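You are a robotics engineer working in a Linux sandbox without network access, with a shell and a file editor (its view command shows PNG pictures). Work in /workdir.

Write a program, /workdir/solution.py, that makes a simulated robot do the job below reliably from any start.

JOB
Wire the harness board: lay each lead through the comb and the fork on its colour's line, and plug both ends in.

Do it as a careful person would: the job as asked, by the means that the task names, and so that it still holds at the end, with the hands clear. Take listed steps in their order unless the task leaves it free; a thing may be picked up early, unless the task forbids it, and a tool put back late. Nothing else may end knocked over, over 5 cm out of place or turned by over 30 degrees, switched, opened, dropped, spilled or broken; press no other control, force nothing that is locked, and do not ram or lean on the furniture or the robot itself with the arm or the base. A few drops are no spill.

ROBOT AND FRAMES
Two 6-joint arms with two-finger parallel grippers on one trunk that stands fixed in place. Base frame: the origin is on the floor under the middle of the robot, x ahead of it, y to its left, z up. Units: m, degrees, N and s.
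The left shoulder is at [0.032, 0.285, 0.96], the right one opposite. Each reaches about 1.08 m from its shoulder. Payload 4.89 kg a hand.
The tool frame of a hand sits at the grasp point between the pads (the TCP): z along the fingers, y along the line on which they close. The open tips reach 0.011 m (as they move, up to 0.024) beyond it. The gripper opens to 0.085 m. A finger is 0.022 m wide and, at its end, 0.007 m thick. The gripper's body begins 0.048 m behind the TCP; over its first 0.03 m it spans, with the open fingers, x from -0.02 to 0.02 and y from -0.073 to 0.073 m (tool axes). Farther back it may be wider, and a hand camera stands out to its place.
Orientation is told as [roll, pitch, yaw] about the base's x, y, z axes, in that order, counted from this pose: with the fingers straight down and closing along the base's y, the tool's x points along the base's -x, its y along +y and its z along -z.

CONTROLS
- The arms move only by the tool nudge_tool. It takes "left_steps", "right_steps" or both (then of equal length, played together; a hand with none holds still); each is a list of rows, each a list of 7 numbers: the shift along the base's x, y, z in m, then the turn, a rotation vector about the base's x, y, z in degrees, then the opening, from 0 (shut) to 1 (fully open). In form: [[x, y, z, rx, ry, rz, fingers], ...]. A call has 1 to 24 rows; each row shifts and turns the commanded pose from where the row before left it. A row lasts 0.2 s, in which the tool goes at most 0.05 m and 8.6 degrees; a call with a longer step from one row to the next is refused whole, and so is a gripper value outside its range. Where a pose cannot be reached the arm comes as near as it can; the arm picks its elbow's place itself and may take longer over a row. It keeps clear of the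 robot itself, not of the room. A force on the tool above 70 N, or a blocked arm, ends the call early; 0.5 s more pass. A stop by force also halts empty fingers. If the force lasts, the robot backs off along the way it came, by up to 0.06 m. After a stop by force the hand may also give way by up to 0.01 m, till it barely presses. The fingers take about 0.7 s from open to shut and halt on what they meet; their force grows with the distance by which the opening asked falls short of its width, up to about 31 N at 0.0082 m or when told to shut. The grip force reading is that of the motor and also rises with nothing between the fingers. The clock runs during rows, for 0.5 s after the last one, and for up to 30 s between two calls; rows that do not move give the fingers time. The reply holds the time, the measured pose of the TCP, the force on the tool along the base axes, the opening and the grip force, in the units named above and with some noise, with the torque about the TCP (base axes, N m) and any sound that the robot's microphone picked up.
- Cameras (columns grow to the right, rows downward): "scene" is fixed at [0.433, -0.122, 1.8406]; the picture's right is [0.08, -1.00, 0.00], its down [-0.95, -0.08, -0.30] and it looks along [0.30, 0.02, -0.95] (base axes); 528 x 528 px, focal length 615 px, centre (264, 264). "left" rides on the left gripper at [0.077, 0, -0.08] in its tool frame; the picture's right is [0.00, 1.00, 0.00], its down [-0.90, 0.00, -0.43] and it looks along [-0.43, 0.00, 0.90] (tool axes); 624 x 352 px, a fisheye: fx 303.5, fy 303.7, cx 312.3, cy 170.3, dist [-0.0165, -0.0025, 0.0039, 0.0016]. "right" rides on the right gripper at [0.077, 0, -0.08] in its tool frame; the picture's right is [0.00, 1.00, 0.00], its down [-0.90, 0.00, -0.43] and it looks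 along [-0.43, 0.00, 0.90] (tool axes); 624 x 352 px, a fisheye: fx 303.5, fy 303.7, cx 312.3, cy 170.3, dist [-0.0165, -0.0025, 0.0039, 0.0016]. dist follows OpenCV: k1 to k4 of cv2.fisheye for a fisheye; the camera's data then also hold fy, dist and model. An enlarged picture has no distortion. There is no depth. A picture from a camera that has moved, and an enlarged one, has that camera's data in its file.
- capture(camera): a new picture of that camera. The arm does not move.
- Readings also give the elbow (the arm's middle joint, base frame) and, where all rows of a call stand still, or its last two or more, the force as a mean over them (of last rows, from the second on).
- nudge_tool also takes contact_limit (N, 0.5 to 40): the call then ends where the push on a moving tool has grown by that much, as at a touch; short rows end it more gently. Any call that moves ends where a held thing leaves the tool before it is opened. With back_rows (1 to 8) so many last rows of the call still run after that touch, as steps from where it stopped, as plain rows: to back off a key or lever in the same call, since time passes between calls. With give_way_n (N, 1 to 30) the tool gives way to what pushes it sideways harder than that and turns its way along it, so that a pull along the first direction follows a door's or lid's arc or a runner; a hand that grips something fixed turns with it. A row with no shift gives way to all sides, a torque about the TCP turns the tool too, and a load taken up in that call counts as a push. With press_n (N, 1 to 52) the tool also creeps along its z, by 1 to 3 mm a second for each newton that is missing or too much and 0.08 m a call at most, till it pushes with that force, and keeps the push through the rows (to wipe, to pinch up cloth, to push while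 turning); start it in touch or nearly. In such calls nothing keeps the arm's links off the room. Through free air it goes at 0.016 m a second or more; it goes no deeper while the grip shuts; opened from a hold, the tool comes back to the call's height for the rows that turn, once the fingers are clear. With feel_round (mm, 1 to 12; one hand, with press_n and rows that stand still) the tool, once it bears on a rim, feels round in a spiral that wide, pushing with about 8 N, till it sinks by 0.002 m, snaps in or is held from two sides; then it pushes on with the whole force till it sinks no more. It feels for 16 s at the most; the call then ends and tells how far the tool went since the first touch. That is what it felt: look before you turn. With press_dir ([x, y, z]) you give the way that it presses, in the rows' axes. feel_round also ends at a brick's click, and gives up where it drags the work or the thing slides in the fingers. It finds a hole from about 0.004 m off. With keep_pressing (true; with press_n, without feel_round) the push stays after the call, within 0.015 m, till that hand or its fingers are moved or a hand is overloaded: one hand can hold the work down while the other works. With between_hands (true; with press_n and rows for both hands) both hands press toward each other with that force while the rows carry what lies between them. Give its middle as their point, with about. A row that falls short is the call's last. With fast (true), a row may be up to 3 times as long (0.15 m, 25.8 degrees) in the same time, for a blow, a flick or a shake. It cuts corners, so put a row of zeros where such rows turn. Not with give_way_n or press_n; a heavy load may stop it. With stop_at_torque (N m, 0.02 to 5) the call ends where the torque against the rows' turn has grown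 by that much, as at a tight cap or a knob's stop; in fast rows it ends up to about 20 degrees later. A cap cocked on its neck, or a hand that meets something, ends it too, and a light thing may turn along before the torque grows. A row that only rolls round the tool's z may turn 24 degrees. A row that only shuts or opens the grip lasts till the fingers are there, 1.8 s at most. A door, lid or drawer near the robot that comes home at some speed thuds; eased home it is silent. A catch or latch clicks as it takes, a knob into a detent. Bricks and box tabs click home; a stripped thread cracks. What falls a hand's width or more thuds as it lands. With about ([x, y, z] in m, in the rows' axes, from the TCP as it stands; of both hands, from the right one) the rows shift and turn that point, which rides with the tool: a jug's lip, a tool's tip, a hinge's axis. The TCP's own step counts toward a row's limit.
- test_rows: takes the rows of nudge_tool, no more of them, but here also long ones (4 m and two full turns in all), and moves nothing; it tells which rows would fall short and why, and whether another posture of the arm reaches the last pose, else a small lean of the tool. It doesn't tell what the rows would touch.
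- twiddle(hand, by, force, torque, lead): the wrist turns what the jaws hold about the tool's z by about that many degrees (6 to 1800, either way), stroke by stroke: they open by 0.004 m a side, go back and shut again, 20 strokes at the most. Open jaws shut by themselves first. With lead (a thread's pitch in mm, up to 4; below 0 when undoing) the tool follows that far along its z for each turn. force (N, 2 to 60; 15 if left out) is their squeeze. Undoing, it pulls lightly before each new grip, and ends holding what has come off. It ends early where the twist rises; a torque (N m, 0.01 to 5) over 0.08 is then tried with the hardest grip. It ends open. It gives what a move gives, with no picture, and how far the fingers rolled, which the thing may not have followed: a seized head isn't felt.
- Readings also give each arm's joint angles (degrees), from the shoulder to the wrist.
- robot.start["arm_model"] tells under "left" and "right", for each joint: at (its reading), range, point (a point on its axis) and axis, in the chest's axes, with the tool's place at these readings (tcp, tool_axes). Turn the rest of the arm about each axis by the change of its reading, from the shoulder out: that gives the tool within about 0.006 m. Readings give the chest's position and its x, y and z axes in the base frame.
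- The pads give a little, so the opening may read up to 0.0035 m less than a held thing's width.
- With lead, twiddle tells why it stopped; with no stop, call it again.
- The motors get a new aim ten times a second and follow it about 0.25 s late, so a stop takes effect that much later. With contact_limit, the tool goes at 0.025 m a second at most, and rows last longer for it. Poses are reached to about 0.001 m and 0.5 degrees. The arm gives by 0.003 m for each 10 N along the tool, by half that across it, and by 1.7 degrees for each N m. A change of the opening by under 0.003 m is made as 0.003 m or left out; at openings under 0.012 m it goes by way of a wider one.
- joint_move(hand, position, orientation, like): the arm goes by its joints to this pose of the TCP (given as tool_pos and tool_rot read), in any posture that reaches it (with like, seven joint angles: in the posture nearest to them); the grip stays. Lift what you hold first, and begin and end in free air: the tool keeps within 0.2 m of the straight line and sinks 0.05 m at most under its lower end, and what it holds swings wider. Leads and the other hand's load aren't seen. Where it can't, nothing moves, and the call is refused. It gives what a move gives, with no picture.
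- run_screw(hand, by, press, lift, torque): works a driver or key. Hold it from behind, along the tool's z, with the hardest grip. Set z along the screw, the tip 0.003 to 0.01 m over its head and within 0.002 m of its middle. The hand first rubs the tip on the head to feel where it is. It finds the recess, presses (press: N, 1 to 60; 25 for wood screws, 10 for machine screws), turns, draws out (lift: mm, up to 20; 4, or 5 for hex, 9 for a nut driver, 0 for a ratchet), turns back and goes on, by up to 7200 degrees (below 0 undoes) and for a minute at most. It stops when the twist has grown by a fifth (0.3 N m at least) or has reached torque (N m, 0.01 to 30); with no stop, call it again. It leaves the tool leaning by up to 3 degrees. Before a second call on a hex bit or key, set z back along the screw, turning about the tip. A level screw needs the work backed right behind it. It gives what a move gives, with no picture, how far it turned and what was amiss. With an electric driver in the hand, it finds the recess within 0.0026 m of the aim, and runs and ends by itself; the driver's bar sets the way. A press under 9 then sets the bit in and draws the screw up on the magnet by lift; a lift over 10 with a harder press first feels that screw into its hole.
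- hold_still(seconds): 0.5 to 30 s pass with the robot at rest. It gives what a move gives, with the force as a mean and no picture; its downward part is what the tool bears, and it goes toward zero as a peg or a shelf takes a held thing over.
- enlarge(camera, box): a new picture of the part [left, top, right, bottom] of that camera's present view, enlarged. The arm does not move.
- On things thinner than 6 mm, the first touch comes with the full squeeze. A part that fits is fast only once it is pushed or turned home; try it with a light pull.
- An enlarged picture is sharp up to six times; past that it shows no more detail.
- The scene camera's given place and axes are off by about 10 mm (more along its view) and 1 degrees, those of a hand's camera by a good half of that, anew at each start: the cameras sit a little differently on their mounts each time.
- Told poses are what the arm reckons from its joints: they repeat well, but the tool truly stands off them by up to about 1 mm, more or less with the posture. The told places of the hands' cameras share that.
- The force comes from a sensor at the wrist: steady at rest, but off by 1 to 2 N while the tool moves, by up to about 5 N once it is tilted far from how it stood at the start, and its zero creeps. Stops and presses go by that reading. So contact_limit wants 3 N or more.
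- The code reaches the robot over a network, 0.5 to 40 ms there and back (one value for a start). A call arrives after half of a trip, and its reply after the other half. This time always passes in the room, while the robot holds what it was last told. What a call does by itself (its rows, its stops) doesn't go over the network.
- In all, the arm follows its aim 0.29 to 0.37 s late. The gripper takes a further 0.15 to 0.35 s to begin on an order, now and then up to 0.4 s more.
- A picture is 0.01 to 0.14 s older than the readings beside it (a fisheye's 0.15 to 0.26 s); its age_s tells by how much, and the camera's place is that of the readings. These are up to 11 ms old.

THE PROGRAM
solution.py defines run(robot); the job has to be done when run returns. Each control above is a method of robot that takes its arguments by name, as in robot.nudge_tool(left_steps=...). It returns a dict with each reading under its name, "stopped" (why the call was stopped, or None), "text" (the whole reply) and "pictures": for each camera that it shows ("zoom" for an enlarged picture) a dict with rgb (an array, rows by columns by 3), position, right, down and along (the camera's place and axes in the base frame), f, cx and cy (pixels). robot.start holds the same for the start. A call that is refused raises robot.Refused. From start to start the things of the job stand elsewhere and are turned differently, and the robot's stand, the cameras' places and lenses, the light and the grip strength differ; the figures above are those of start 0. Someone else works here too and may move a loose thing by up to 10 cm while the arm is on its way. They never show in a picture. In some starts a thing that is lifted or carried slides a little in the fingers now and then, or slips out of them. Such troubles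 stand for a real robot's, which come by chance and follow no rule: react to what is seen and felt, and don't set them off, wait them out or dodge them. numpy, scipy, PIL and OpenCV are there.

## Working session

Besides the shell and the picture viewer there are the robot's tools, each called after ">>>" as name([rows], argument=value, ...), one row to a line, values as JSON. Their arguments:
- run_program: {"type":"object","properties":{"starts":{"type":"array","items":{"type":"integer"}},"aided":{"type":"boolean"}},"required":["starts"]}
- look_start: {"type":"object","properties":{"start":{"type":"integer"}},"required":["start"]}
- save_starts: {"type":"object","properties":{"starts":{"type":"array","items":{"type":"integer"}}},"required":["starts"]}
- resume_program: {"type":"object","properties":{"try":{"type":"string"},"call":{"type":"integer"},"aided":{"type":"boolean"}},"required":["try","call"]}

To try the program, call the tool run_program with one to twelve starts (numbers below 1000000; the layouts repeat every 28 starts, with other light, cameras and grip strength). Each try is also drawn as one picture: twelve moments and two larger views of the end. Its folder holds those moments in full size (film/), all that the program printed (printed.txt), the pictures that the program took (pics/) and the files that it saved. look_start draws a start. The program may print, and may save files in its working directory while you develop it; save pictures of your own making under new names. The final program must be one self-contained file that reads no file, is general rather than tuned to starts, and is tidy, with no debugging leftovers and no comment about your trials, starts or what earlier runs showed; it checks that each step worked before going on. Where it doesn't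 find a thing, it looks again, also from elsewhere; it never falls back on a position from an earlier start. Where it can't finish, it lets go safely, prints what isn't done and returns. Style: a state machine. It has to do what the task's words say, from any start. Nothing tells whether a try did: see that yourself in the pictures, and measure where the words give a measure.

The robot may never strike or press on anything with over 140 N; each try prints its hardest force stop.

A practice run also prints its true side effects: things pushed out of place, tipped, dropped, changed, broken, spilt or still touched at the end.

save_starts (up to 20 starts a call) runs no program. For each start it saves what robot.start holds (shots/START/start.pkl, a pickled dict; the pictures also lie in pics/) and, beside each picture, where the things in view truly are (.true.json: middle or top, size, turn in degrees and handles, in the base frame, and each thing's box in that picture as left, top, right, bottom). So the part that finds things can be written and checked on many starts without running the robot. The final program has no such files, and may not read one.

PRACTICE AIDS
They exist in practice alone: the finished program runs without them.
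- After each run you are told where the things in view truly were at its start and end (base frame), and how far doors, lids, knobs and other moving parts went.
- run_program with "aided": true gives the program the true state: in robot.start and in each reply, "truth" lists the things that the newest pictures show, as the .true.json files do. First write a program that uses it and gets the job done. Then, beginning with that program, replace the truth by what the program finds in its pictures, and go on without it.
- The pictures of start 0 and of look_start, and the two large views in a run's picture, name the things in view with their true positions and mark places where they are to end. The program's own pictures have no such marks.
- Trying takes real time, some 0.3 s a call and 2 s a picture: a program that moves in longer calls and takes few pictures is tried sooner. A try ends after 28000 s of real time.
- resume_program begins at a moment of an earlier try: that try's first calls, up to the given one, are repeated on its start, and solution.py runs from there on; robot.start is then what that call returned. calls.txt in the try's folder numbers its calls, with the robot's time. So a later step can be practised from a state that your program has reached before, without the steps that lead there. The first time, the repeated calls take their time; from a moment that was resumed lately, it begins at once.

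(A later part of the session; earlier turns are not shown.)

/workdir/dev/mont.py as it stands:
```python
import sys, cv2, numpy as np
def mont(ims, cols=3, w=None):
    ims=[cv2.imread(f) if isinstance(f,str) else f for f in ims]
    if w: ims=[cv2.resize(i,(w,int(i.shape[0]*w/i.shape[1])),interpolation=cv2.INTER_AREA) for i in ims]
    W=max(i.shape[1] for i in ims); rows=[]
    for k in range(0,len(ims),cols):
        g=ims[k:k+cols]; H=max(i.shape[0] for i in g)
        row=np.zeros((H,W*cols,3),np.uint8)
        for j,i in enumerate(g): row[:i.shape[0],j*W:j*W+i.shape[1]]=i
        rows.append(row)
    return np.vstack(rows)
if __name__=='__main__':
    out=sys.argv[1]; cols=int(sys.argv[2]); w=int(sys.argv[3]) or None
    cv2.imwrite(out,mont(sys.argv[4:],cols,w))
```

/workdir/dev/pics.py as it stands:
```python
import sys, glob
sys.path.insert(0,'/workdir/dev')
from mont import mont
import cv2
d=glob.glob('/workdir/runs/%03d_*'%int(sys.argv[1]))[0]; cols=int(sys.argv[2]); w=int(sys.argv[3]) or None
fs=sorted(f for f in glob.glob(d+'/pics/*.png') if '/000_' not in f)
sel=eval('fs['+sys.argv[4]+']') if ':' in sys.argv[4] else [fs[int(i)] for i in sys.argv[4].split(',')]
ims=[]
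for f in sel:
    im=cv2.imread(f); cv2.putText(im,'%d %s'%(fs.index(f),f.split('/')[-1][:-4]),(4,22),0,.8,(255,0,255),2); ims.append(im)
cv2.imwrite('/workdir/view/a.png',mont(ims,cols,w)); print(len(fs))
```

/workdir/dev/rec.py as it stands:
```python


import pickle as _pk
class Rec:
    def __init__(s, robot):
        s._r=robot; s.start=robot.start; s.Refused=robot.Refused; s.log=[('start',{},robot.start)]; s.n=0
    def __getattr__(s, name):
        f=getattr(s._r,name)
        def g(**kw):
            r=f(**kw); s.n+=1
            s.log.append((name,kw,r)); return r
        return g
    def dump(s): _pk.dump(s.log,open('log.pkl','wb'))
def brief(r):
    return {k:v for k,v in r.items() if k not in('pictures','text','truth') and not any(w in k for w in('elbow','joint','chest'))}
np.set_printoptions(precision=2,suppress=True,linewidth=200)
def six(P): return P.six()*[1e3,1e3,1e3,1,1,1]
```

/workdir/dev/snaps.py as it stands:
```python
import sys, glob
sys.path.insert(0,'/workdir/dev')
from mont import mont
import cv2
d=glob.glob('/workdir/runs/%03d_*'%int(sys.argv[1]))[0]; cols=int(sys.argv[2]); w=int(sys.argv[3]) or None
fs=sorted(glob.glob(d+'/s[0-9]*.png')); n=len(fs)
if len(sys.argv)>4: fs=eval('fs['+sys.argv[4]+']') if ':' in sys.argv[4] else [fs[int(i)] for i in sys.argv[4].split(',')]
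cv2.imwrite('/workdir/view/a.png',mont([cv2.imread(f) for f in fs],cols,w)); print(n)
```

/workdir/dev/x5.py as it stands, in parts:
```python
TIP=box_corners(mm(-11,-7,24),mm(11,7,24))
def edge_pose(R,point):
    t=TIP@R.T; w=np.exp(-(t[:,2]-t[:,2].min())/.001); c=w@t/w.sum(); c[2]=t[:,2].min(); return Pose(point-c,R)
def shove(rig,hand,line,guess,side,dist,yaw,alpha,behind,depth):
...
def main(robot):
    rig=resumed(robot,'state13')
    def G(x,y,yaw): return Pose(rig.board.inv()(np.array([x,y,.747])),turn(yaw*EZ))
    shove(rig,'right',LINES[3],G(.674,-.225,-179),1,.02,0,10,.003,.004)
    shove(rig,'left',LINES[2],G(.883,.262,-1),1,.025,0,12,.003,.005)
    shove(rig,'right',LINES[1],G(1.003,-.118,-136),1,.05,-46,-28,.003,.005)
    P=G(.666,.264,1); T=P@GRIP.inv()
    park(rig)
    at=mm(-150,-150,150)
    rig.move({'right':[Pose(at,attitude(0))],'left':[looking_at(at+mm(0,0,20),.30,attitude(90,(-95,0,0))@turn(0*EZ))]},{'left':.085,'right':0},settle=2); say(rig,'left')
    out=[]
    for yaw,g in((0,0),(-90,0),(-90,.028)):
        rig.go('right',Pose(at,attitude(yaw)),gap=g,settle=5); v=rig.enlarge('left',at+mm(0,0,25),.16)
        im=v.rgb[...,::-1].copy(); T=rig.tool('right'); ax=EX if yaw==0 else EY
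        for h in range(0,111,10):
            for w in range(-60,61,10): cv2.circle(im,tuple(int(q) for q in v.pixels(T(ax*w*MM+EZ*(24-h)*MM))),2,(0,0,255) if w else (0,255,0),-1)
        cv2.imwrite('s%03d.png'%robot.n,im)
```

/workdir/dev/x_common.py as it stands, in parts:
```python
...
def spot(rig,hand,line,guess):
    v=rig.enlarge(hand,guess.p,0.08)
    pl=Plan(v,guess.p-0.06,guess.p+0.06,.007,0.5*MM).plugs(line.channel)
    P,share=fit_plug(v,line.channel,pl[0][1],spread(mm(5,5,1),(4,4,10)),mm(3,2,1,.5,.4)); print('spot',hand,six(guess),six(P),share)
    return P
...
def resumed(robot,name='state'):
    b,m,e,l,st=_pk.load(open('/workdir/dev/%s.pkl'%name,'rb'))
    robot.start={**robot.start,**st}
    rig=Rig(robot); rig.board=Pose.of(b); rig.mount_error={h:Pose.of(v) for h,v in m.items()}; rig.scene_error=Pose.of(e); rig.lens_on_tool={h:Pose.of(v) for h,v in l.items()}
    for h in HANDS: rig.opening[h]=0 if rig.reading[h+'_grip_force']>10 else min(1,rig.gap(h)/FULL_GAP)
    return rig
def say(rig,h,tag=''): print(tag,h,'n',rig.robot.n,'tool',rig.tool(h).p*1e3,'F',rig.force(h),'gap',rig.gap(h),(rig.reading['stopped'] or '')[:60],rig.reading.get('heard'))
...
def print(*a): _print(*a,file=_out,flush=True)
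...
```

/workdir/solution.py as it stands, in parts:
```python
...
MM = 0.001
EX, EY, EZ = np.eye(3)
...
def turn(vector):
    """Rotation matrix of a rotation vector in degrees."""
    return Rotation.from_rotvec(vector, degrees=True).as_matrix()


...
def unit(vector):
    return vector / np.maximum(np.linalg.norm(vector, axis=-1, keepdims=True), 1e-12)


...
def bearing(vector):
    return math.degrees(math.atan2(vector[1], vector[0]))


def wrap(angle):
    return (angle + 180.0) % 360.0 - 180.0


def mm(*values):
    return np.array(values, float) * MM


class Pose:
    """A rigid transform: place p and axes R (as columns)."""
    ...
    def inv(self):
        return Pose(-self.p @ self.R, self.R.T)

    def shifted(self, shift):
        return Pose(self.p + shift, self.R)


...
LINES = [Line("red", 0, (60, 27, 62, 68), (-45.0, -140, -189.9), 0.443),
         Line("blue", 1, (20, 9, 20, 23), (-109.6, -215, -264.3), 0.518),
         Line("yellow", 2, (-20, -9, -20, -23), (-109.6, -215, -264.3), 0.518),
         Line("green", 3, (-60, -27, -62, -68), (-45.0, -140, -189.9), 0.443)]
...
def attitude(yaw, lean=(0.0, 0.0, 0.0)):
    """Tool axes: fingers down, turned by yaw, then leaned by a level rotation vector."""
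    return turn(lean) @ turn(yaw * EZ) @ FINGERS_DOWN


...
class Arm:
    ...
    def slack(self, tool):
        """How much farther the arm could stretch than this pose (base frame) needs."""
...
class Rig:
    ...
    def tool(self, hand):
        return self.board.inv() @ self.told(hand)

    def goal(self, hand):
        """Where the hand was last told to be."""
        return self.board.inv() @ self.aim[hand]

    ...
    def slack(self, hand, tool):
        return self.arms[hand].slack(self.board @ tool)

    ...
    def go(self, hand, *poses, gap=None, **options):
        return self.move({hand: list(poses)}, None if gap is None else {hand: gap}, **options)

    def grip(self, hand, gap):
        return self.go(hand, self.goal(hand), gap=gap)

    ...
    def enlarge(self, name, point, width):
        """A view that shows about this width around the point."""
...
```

>>> resume_program(try="009_start13", call=15)

```text
start 13: the program crashed; ended at 34 s after 12 calls; force stops 0; side effects: none; picture: runs/011_start13/film.png
truly, at the start (base frame, m): sensor lead middle [0.943, 0.0, 0.743]; lead plug middle [0.943, 0.245, 0.747], turned 0.0 degrees; lead plug middle [0.943, -0.244, 0.747], turned 180.0 degrees; sensor lead middle [0.904, 0.129, 0.744]; lead plug middle [0.86, 0.402, 0.747], turned 16.0 degrees; lead plug middle [1.003, -0.118, 0.747], turned -136.0 degrees; sensor lead middle [0.888, -0.02, 0.743]; lead plug middle [0.883, 0.262, 0.749], turned -1.0 degrees; lead plug middle [0.899, -0.302, 0.747], turned -178.0 degrees; sensor lead middle [0.67, 0.019, 0.743]; lead plug middle [0.666, 0.264, 0.747], turned 1.0 degrees; lead plug middle [0.674, -0.225, 0.747], turned -179.0 degrees
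truly, at the end (base frame, m): sensor lead middle [0.943, 0.0, 0.743]; lead plug middle [0.943, 0.245, 0.747], turned 0.0 degrees; lead plug middle [0.943, -0.244, 0.747], turned 180.0 degrees; sensor lead middle [0.904, 0.129, 0.744]; lead plug middle [0.86, 0.402, 0.747], turned 16.0 degrees; lead plug middle [1.003, -0.118, 0.747], turned -136.0 degrees; sensor lead middle [0.888, -0.02, 0.743]; lead plug middle [0.883, 0.262, 0.749], turned -1.0 degrees; lead plug middle [0.899, -0.302, 0.747], turned -178.0 degrees; sensor lead middle [0.669, 0.019, 0.743]; lead plug middle [0.666, 0.264, 0.747], turned 1.0 degrees; lead plug middle [0.665, -0.225, 0.747], turned 177.0 degrees; wiring chart middle [1.132, 0.043, 0.873], turned -93.0 degrees; wire coil middle [1.17, 0.57, 0.753], turned -25.0 degrees
Traceback (most recent call last):
  File "solution.py", line 822, in run
    try: main(robot)
         ~~~~^^^^^^^
  File "solution.py", line 863, in main
    shove(rig,'left',LINES[2],G(.883,.262,-1),1,.025,0,12,.003,.005)
    ~~~~~^^^^^^^^^^^^^^^^^^^^^^^^^^^^^^^^^^^^^^^^^^^^^^^^^^^^^^^^^^^
  File "solution.py", line 850, in shove
    P=spot(rig,hand,line,guess); T=at(P)
  File "solution.py", line 805, in spot
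    P,share=fit_plug(v,line.channel,pl[0][1],spread(mm(5,5,1),(4,4,10)),mm(3,2,1,.5,.4)); print('spot',hand,six(guess),six(P),share)
                                    ~~^^^
IndexError: list index out of range
```

```bash
cd /workdir; cat runs/011_start13/out.txt | cut -c1-200; python3 dev/pics.py 11 4 400 ':'
```

```text
slack 0.2334083246801193 0.22488240833204443
spot right [-104.94 -225.35   -4.74   -0.     -0.   -179.  ] [-104.92 -224.79   -4.66   -1.43    0.08 -179.36] 1.0
touch right n 4 tool [ -99.04 -225.46   26.86] F [-0.3 -0.2  0.6] gap 0.0 stopped in row 5 (right hand): the force on the tool changed None
[ 0.08 -0.8  -1.04]
dragged right n 6 tool [-118.24 -225.14   27.46] F [ 1.9 -0.2  4.5] gap 0.0  None
spot right [-124.91 -225.14   -4.66   -1.43    0.08 -179.36] [-117.64 -225.32   -3.66   -1.14   10.56  177.34] 0.4977973568281938
slack 0.14316122485989413 0.13867183271527017
4
```

View /workdir/view/a.png

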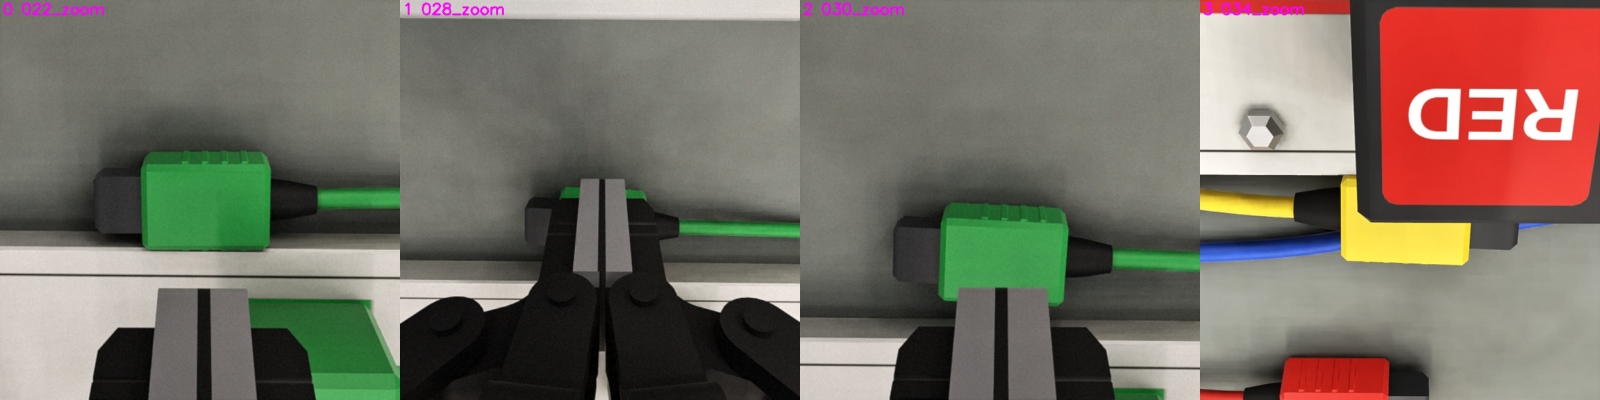

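```bash
cd /workdir; python3 - <<'E'
s=open('dev/x5.py').read()
a=s.index('def edge_pose'); b=s.index('    P=G(.666')
s=s[:a]+'''def shove(rig,hand,line,guess,side,dist,gap,alpha,behind,depth):
    m=guess.R[:,0]*side; R=attitude(wrap(bearing(guess.R[:,1])),np.cross(m,EZ)*alpha)
    sg=np.sign(R[:,1]@m); edge=np.array([0,sg*.007 if gap==0 else -sg*gap/2,.024 if gap==0 else .0232])
    def at(P): return Pose(P.p+.007*EZ-m*(.009+behind)-R@edge,R)
    T=at(guess); print('slack',rig.slack(hand,T),rig.slack(hand,T.shifted(.05*EZ)))
    rig.go(hand,T.shifted(.15*EZ),T.shifted(.06*EZ),gap=gap,settle=2)
    P=spot(rig,hand,line,guess); T=at(P)
    rig.go(hand,T.shifted(.005*EZ)); s=rig.go(hand,T.shifted(-depth*EZ),step=.002,contact_limit=3); say(rig,hand,'touch'); print((rig.tool(hand).p-T.p)*1e3)
    rig.enlarge(hand,P.p,.1)
    rig.go(hand,rig.goal(hand).shifted(m*.008),rig.goal(hand).shifted(m*.012-s.__bool__()*.003*EZ),rig.goal(hand).shifted(m*dist-s.__bool__()*.003*EZ),step=.006,settle=2); say(rig,hand,'dragged')
    rig.enlarge(hand,P.p+m*dist,.1)
    rig.go(hand,rig.goal(hand).shifted(.06*EZ),settle=2)
    try: spot(rig,hand,line,P.shifted(m*dist))
    except IndexError: print('lost')
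    rig.go(hand,rig.goal(hand).shifted(.1*EZ))
def main(robot):
    rig=resumed(robot,'state13')
    def G(x,y,yaw): return Pose(rig.board.inv()(np.array([x,y,.747])),turn(yaw*EZ))
    shove(rig,'right',LINES[3],G(.674,-.225,-179),1,.022,.028,-6,.002,.005)
    shove(rig,'left',LINES[2],G(.883,.262,-1),1,.025,.028,-3,.002,.007)
    shove(rig,'right',LINES[1],G(1.003,-.118,-136),1,.05,0,-28,.004,.005)
'''+s[b:]
open('dev/x5.py','w').write(s)
E
cat src/*.py dev/rec.py dev/x_common.py dev/x5.py > solution.py
```

```text
(no output)
```

>>> resume_program(try="009_start13", call=15)

```text
start 13: the program crashed; ended at 25 s after 5 calls; force stops 0; side effects: none; picture: runs/012_start13/film.png
truly, at the start (base frame, m): sensor lead middle [0.943, 0.0, 0.743]; lead plug middle [0.943, 0.245, 0.747], turned 0.0 degrees; lead plug middle [0.943, -0.244, 0.747], turned 180.0 degrees; sensor lead middle [0.904, 0.129, 0.744]; lead plug middle [0.86, 0.402, 0.747], turned 16.0 degrees; lead plug middle [1.003, -0.118, 0.747], turned -136.0 degrees; sensor lead middle [0.888, -0.02, 0.743]; lead plug middle [0.883, 0.262, 0.749], turned -1.0 degrees; lead plug middle [0.899, -0.302, 0.747], turned -178.0 degrees; sensor lead middle [0.67, 0.019, 0.743]; lead plug middle [0.666, 0.264, 0.747], turned 1.0 degrees; lead plug middle [0.674, -0.225, 0.747], turned -179.0 degrees
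truly, at the end (base frame, m): sensor lead middle [0.943, 0.0, 0.743]; lead plug middle [0.943, 0.245, 0.747], turned 0.0 degrees; lead plug middle [0.943, -0.244, 0.747], turned 180.0 degrees; sensor lead middle [0.904, 0.129, 0.744]; lead plug middle [0.86, 0.402, 0.747], turned 16.0 degrees; lead plug middle [1.003, -0.118, 0.747], turned -136.0 degrees; sensor lead middle [0.888, -0.02, 0.743]; lead plug middle [0.883, 0.262, 0.749], turned -1.0 degrees; lead plug middle [0.899, -0.302, 0.747], turned -178.0 degrees; sensor lead middle [0.67, 0.019, 0.743]; lead plug middle [0.666, 0.264, 0.747], turned 1.0 degrees; lead plug middle [0.674, -0.225, 0.747], turned -179.0 degrees
Traceback (most recent call last):
  File "solution.py", line 822, in run
    try: main(robot)
         ~~~~^^^^^^^
  File "solution.py", line 861, in main
    shove(rig,'right',LINES[3],G(.674,-.225,-179),1,.022,.028,-6,.002,.005)
    ~~~~~^^^^^^^^^^^^^^^^^^^^^^^^^^^^^^^^^^^^^^^^^^^^^^^^^^^^^^^^^^^^^^^^^^
  File "solution.py", line 852, in shove
    rig.go(hand,rig.goal(hand).shifted(m*.008),rig.goal(hand).shifted(m*.012-s.__bool__()*.003*EZ),rig.goal(hand).shifted(m*dist-s.__bool__()*.003*EZ),step=.006,settle=2); say(rig,hand,'dragged')
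                                                                             ^^^^^^^^^^
AttributeError: 'str' object has no attribute '__bool__'. Did you mean: '__doc__'?
```

```bash
cd /workdir; sed -i 's/s.__bool__()/bool(s)/g' dev/x5.py; cat src/*.py dev/rec.py dev/x_common.py dev/x5.py > solution.py
```

```text
(no output)
```

>>> resume_program(try="009_start13", call=15)

```text
start 13: the program ran to its end; ended at 71 s after 38 calls; force stops 0; side effects: none; picture: runs/013_start13/film.png
truly, at the start (base frame, m): sensor lead middle [0.943, 0.0, 0.743]; lead plug middle [0.943, 0.245, 0.747], turned 0.0 degrees; lead plug middle [0.943, -0.244, 0.747], turned 180.0 degrees; sensor lead middle [0.904, 0.129, 0.744]; lead plug middle [0.86, 0.402, 0.747], turned 16.0 degrees; lead plug middle [1.003, -0.118, 0.747], turned -136.0 degrees; sensor lead middle [0.888, -0.02, 0.743]; lead plug middle [0.883, 0.262, 0.749], turned -1.0 degrees; lead plug middle [0.899, -0.302, 0.747], turned -178.0 degrees; sensor lead middle [0.67, 0.019, 0.743]; lead plug middle [0.666, 0.264, 0.747], turned 1.0 degrees; lead plug middle [0.674, -0.225, 0.747], turned -179.0 degrees
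truly, at the end (base frame, m): sensor lead middle [0.943, 0.0, 0.743]; lead plug middle [0.943, 0.245, 0.747], turned 0.0 degrees; lead plug middle [0.943, -0.244, 0.747], turned 180.0 degrees; sensor lead middle [0.917, 0.128, 0.744]; lead plug middle [0.861, 0.401, 0.747], turned 23.0 degrees; lead plug middle [0.96, -0.149, 0.747], turned -169.0 degrees; sensor lead middle [0.891, -0.02, 0.743]; lead plug middle [0.896, 0.262, 0.747], turned -3.0 degrees; lead plug middle [0.899, -0.302, 0.747], turned -178.0 degrees; sensor lead middle [0.67, 0.019, 0.743]; lead plug middle [0.666, 0.264, 0.747], turned 1.0 degrees; lead plug middle [0.674, -0.225, 0.747], turned -179.0 degrees
```

```bash
cd /workdir; cat runs/013_start13/out.txt | cut -c1-200; python3 dev/pics.py 13 6 300 ':12'; cp view/a.png view/b.png; python3 dev/snaps.py 13 3 600; python3 -c "
import cv2,numpy as np
a=cv2.imread('view/b.png');b=cv2.imread('view/a.png');cv2.imwrite('view/a.png',np.vstack([a,b]))"
```

```text
slack 0.31411867570614993 0.30711883340237744
spot right [-104.94 -225.35   -4.74   -0.     -0.   -179.  ] [-103.83 -225.01   -4.8    -2.41    0.77 -179.52] 0.9958333333333333
touch right n 4 tool [-102.54 -225.66   50.46] F [-1.8  0.   4.1] gap 0.0289 stopped in row 3 (right hand): the force on the tool changed None
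[ 6.64 -0.56 26.65]
dragged right n 6 tool [-123.84 -226.14   46.16] F [ 0.2  0.1 -0.4] gap 0.0275  None
spot right [-125.83 -225.39   -4.8    -2.41    0.77 -179.52] [-103.8  -224.96   -4.82   -1.52    0.38 -179.44] 1.0
slack 0.06998238472234664 0.06409408082506018
spot left [104.55 261.43  -4.74   0.     0.    -1.  ] [105.09 261.98  -2.32   1.5  -11.49  -1.05] 1.0
touch left n 14 tool [109.35 261.33  23.46] F [-0.3 -0.4  0.8] gap 0.0284 stopped in row 7 (left hand): the force on the tool changed  None
[ 0.07 -0.58 -3.65]
dragged left n 16 tool [132.85 261.    25.06] F [-5.8  -0.29 10.4 ] gap 0.0292  None
spot left [130.09 261.54  -2.32   1.5  -11.49  -1.05] [117.55 261.72  -4.83  -0.4   -0.51  -3.03] 0.9959349593495935
slack 0.02253995168794143 0.02137923292510524
spot right [ 224.17 -118.69   -4.74   -0.     -0.   -136.  ] [ 225.33 -118.57   -4.18   -1.62    1.98 -134.78] 0.9727626459143969
touch right n 24 tool [ 232.58 -112.3    22.26] F [1.  0.4 2.1] gap 0.0  None
[ 1.55  0.78 -5.04]
dragged right n 26 tool [ 196.44 -147.86   21.26] F [ 1.  -0.  -0.1] gap 0.0  None
spot right [ 189.37 -153.31   -4.18   -1.62    1.98 -134.78] [ 182.13 -149.31   -4.28   -1.16    2.67 -168.65] 1.0
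 left n 32 tool [-163.34   68.    210.06] F [-0.4 -0.8 -0.8] gap 0.0853  None
15
3
```

View /workdir/view/a.png

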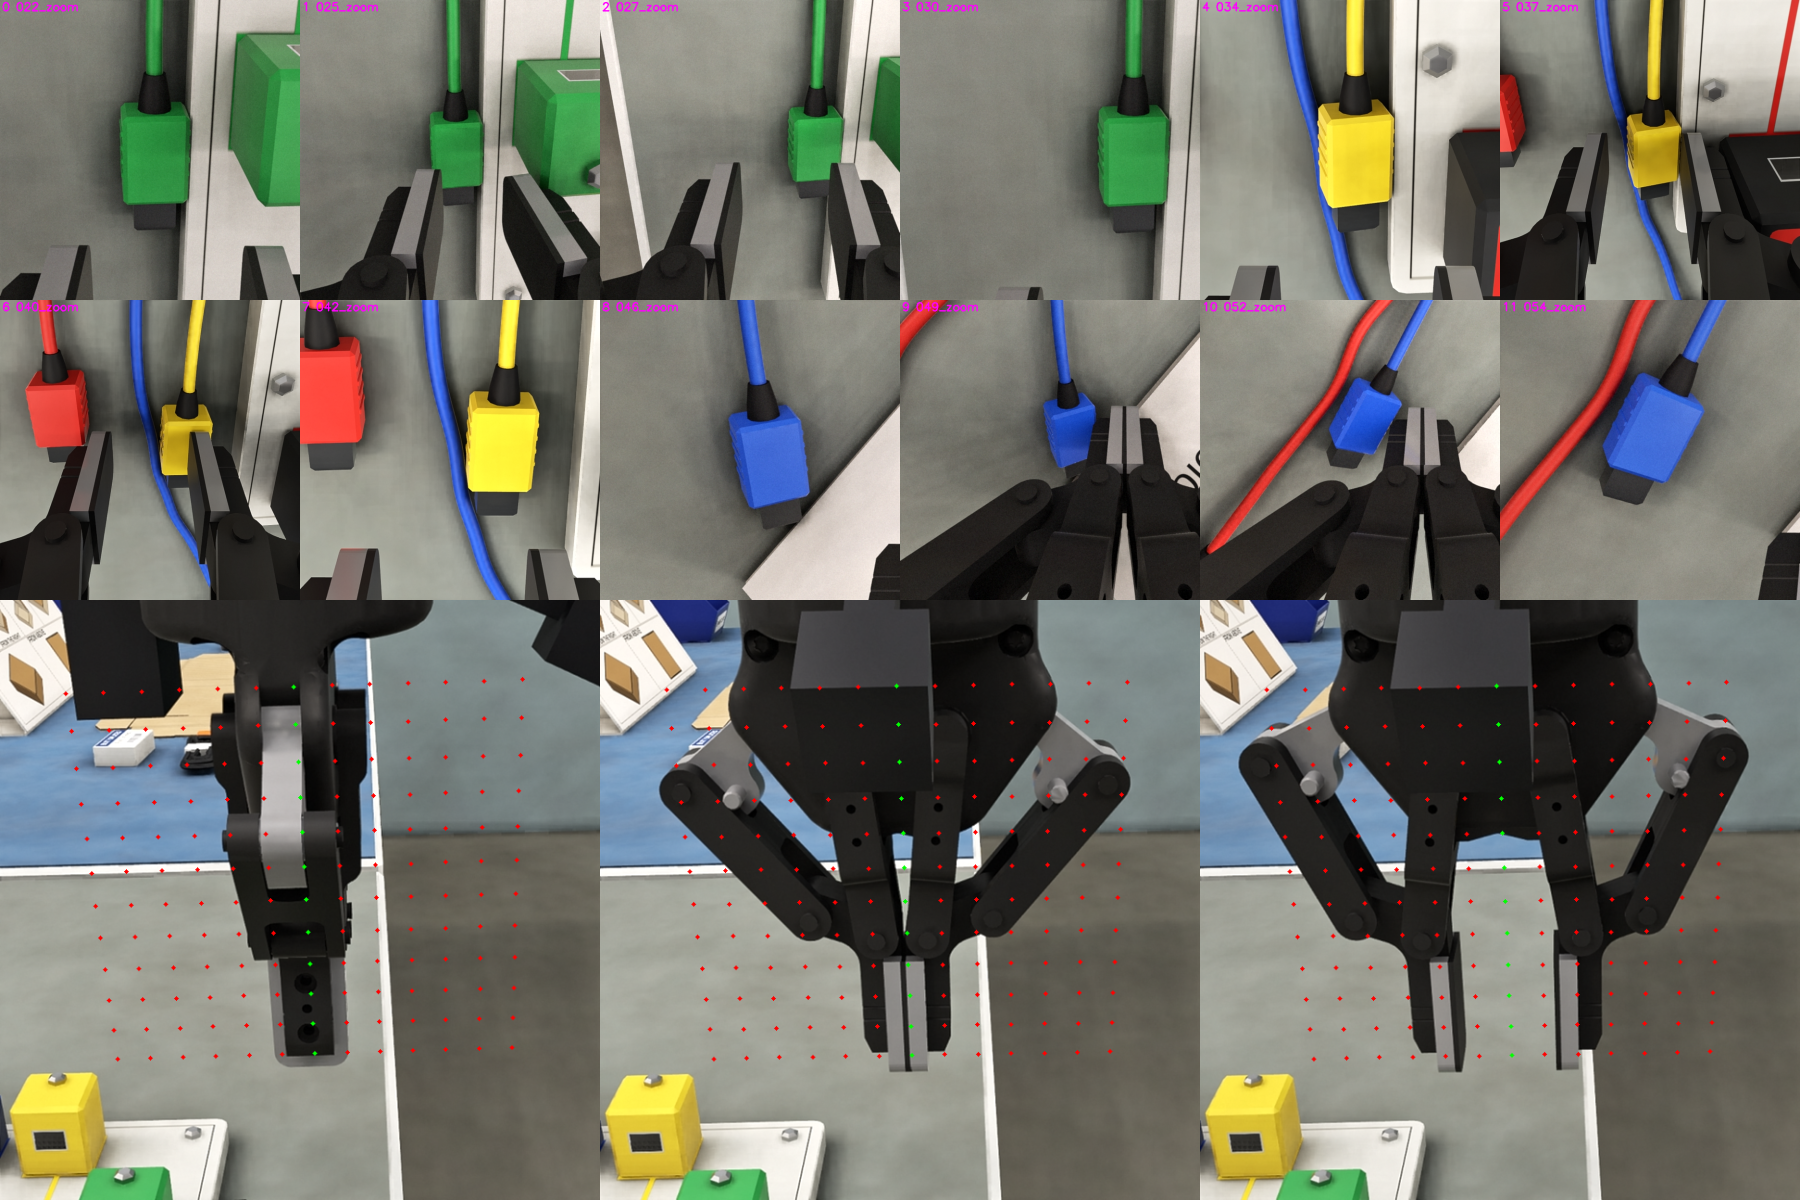

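```bash
cd /workdir; cat > dev/x5.py <<'E'
def nip(rig,hand,line,guess,shift,yaw,theta,dyaw=0):
    def at(P):
        P=Pose(P.p,turn((bearing(P.R[:,1])-90)*EZ)); ax=P.R[:,1]*np.sign(P.R[1,1])
        R=attitude(bearing(ax)-90,-ax*theta); n=-R[:,2]; t=np.radians(abs(theta))
        sup=max(4.45,6*np.sin(t)+4*np.cos(t))*MM
        corner=P.p+.007*EZ-np.sign(theta)*np.cross(ax,EZ)*min(.006,abs(theta)*.0004)
        tip=corner-n*((corner-P.p)@n-sup)
        return Pose(tip+n*.0228,R)
    T=at(guess); n=-T.R[:,2]; print('slack',rig.slack(hand,T),rig.slack(hand,T.shifted(.05*EZ)))
    rig.go(hand,T.shifted(.15*EZ),T.shifted(.06*EZ),gap=.032,settle=2)
    try: P=spot(rig,hand,line,guess)
    except IndexError: P=guess
    T=at(P); T=T.shifted(shift*0 if theta else unit(shift)*.004)
    rig.go(hand,T.shifted(.007*n)); s=rig.go(hand,T.shifted(-.003*n),step=.002,contact_limit=3); say(rig,hand,'touch'); print((rig.tool(hand).p-T.p)@n*1e3)
    rig.enlarge(hand,P.p,.1)
    rig.grip(hand,0); say(rig,hand,'shut'); G=rig.goal(hand)
    rig.go(hand,G.shifted(.02*EZ),G.shifted(.02*EZ+shift),step=.015,settle=2); say(rig,hand,'moved')
    rig.enlarge(hand,P.p+shift+.02*EZ,.1)
    rig.go(hand,G.shifted(shift+.001*EZ),step=.01); rig.grip(hand,.034)
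    rig.go(hand,rig.goal(hand).shifted(.06*EZ),settle=2)
    try: spot(rig,hand,line,P.shifted(shift))
    except IndexError: print('lost')
    rig.go(hand,rig.goal(hand).shifted(.1*EZ))
def main(robot):
    rig=resumed(robot,'state13')
    def G(x,y,yaw): return Pose(rig.board.inv()(np.array([x,y,.747])),turn(yaw*EZ))
    nip(rig,'right',LINES[3],G(.674,-.225,-179),mm(-25,0,0),0,0)
    nip(rig,'left',LINES[2],G(.883,.262,-1),mm(28,0,0),0,0)
    nip(rig,'right',LINES[1],G(1.003,-.118,-136),mm(-30,-30,0),0,28)
    nip(rig,'left',LINES[3],G(.666,.264,1),mm(-15,0,0),0,15)
E
cat src/*.py dev/rec.py dev/x_common.py dev/x5.py > solution.py
```

```text
(no output)
```

>>> resume_program(try="009_start13", call=15)

```text
start 13: the program ran to its end; ended at 77 s after 52 calls; force stops 0; side effects: none; picture: runs/014_start13/film.png
truly, at the start (base frame, m): sensor lead middle [0.943, 0.0, 0.743]; lead plug middle [0.943, 0.245, 0.747], turned 0.0 degrees; lead plug middle [0.943, -0.244, 0.747], turned 180.0 degrees; sensor lead middle [0.904, 0.129, 0.744]; lead plug middle [0.86, 0.402, 0.747], turned 16.0 degrees; lead plug middle [1.003, -0.118, 0.747], turned -136.0 degrees; sensor lead middle [0.888, -0.02, 0.743]; lead plug middle [0.883, 0.262, 0.749], turned -1.0 degrees; lead plug middle [0.899, -0.302, 0.747], turned -178.0 degrees; sensor lead middle [0.67, 0.019, 0.743]; lead plug middle [0.666, 0.264, 0.747], turned 1.0 degrees; lead plug middle [0.674, -0.225, 0.747], turned -179.0 degrees
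truly, at the end (base frame, m): sensor lead middle [0.943, 0.0, 0.743]; lead plug middle [0.943, 0.245, 0.747], turned 0.0 degrees; lead plug middle [0.943, -0.244, 0.747], turned 180.0 degrees; sensor lead middle [0.9, 0.115, 0.743]; lead plug middle [0.862, 0.394, 0.747], turned 9.0 degrees; lead plug middle [0.969, -0.152, 0.747], turned -145.0 degrees; sensor lead middle [0.899, -0.019, 0.744]; lead plug middle [0.913, 0.263, 0.747], turned -4.0 degrees; lead plug middle [0.899, -0.3, 0.747], turned -178.0 degrees; sensor lead middle [0.654, 0.019, 0.743]; lead plug middle [0.651, 0.263, 0.747], turned 0.0 degrees; lead plug middle [0.648, -0.226, 0.747], turned 178.0 degrees; wiring chart middle [1.132, 0.043, 0.873], turned -93.0 degrees
```

```bash
cd /workdir; cat runs/014_start13/out.txt | cut -c1-200; python3 dev/pics.py 14 8 230 ':'
```

```text
slack 0.2837719708947287 0.27620432551543084
spot right [-104.94 -225.35   -4.74   -0.     -0.   -179.  ] [-104.48 -224.99   -4.77   -0.72   -0.04 -179.42] 1.0
touch right n 4 tool [-108.24 -225.05   22.46] F [-0.3 -0.1  0.4] gap 0.0321 stopped in row 6 (right hand): the force on the tool changed None
-0.018298000374217943
shut right n 6 tool [-108.34 -224.95   23.56] F [-0.  -0.1  2.3] gap 0.0259  None
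moved right n 7 tool [-133.84 -224.83   42.66] F [ 0.2 -0.  -0.4] gap 0.0259  None
spot right [-129.48 -224.99   -4.77   -0.72   -0.04 -179.42] [-130.71 -224.71   -4.78   -1.43   -0.07 -179.72] 1.0
slack 0.08746692118380672 0.08192035141599552
spot left [104.55 261.43  -4.74   0.     0.    -1.  ] [109.48 261.4   -2.08  -5.15  -5.54  -2.01] 0.48695652173913045
touch left n 17 tool [113.35 261.32  25.86] F [-0.2 -0.3  1.4] gap 0.0324 stopped in row 6 (left hand): the force on the tool changed  None
0.6881053070404951
shut left n 19 tool [113.35 261.22  26.16] F [ 0.4 -0.8  3.2] gap 0.0265  None
moved left n 20 tool [141.75 261.4   45.86] F [-0.5 -0.3 -0. ] gap 0.0265  None
spot left [137.48 261.4   -2.08  -5.15  -5.54  -2.01] [134.41 262.29  -5.07   0.06   0.83  -4.15] 1.0
slack 0.04318544750937259 0.042397473626665905
spot right [ 224.17 -118.69   -4.74   -0.     -0.   -136.  ] [ 225.06 -119.29   -4.3    -0.64    2.08 -135.49] 1.0
touch right n 30 tool [ 214.06 -130.08   20.36] F [ 0.4 -0.1  0.8] gap 0.0308 stopped in row 6 (right hand): the force on the tool changed None
-0.1396105872482016
shut right n 32 tool [ 213.86 -130.08   20.86] F [ 0.7 -0.6  1.6] gap 0.0259  None
moved right n 33 tool [ 183.53 -159.85   40.16] F [ 0.8  0.4 -0.3] gap 0.0259  None
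spot right [ 195.06 -149.29   -4.3    -0.64    2.08 -135.49] [ 191.18 -152.05   -4.1    -0.41    2.63 -145.06] 1.0
slack 0.37442358569055273 0.3692415301149412
spot left [-112.44  263.65   -4.74    0.      0.      1.  ] [-112.92  262.37   -5.17    0.05   -0.      1.11] 1.0
touch left n 43 tool [-123.75  261.56   21.56] F [-0.1 -0.3  0.3] gap 0.0308 stopped in row 5 (left hand): the force on the tool changed  None
0.40946514381423127
shut left n 45 tool [-123.95  261.76   22.06] F [0.3 0.6 1.9] gap 0.0259  None
moved left n 46 tool [-139.25  261.68   41.16] F [ 0.1 -0.6 -0.3] gap 0.0259  None
spot left [-127.92  262.37   -5.17    0.05   -0.      1.11] [-127.22  262.38   -5.21    0.04    0.04    0.41] 1.0
16
```

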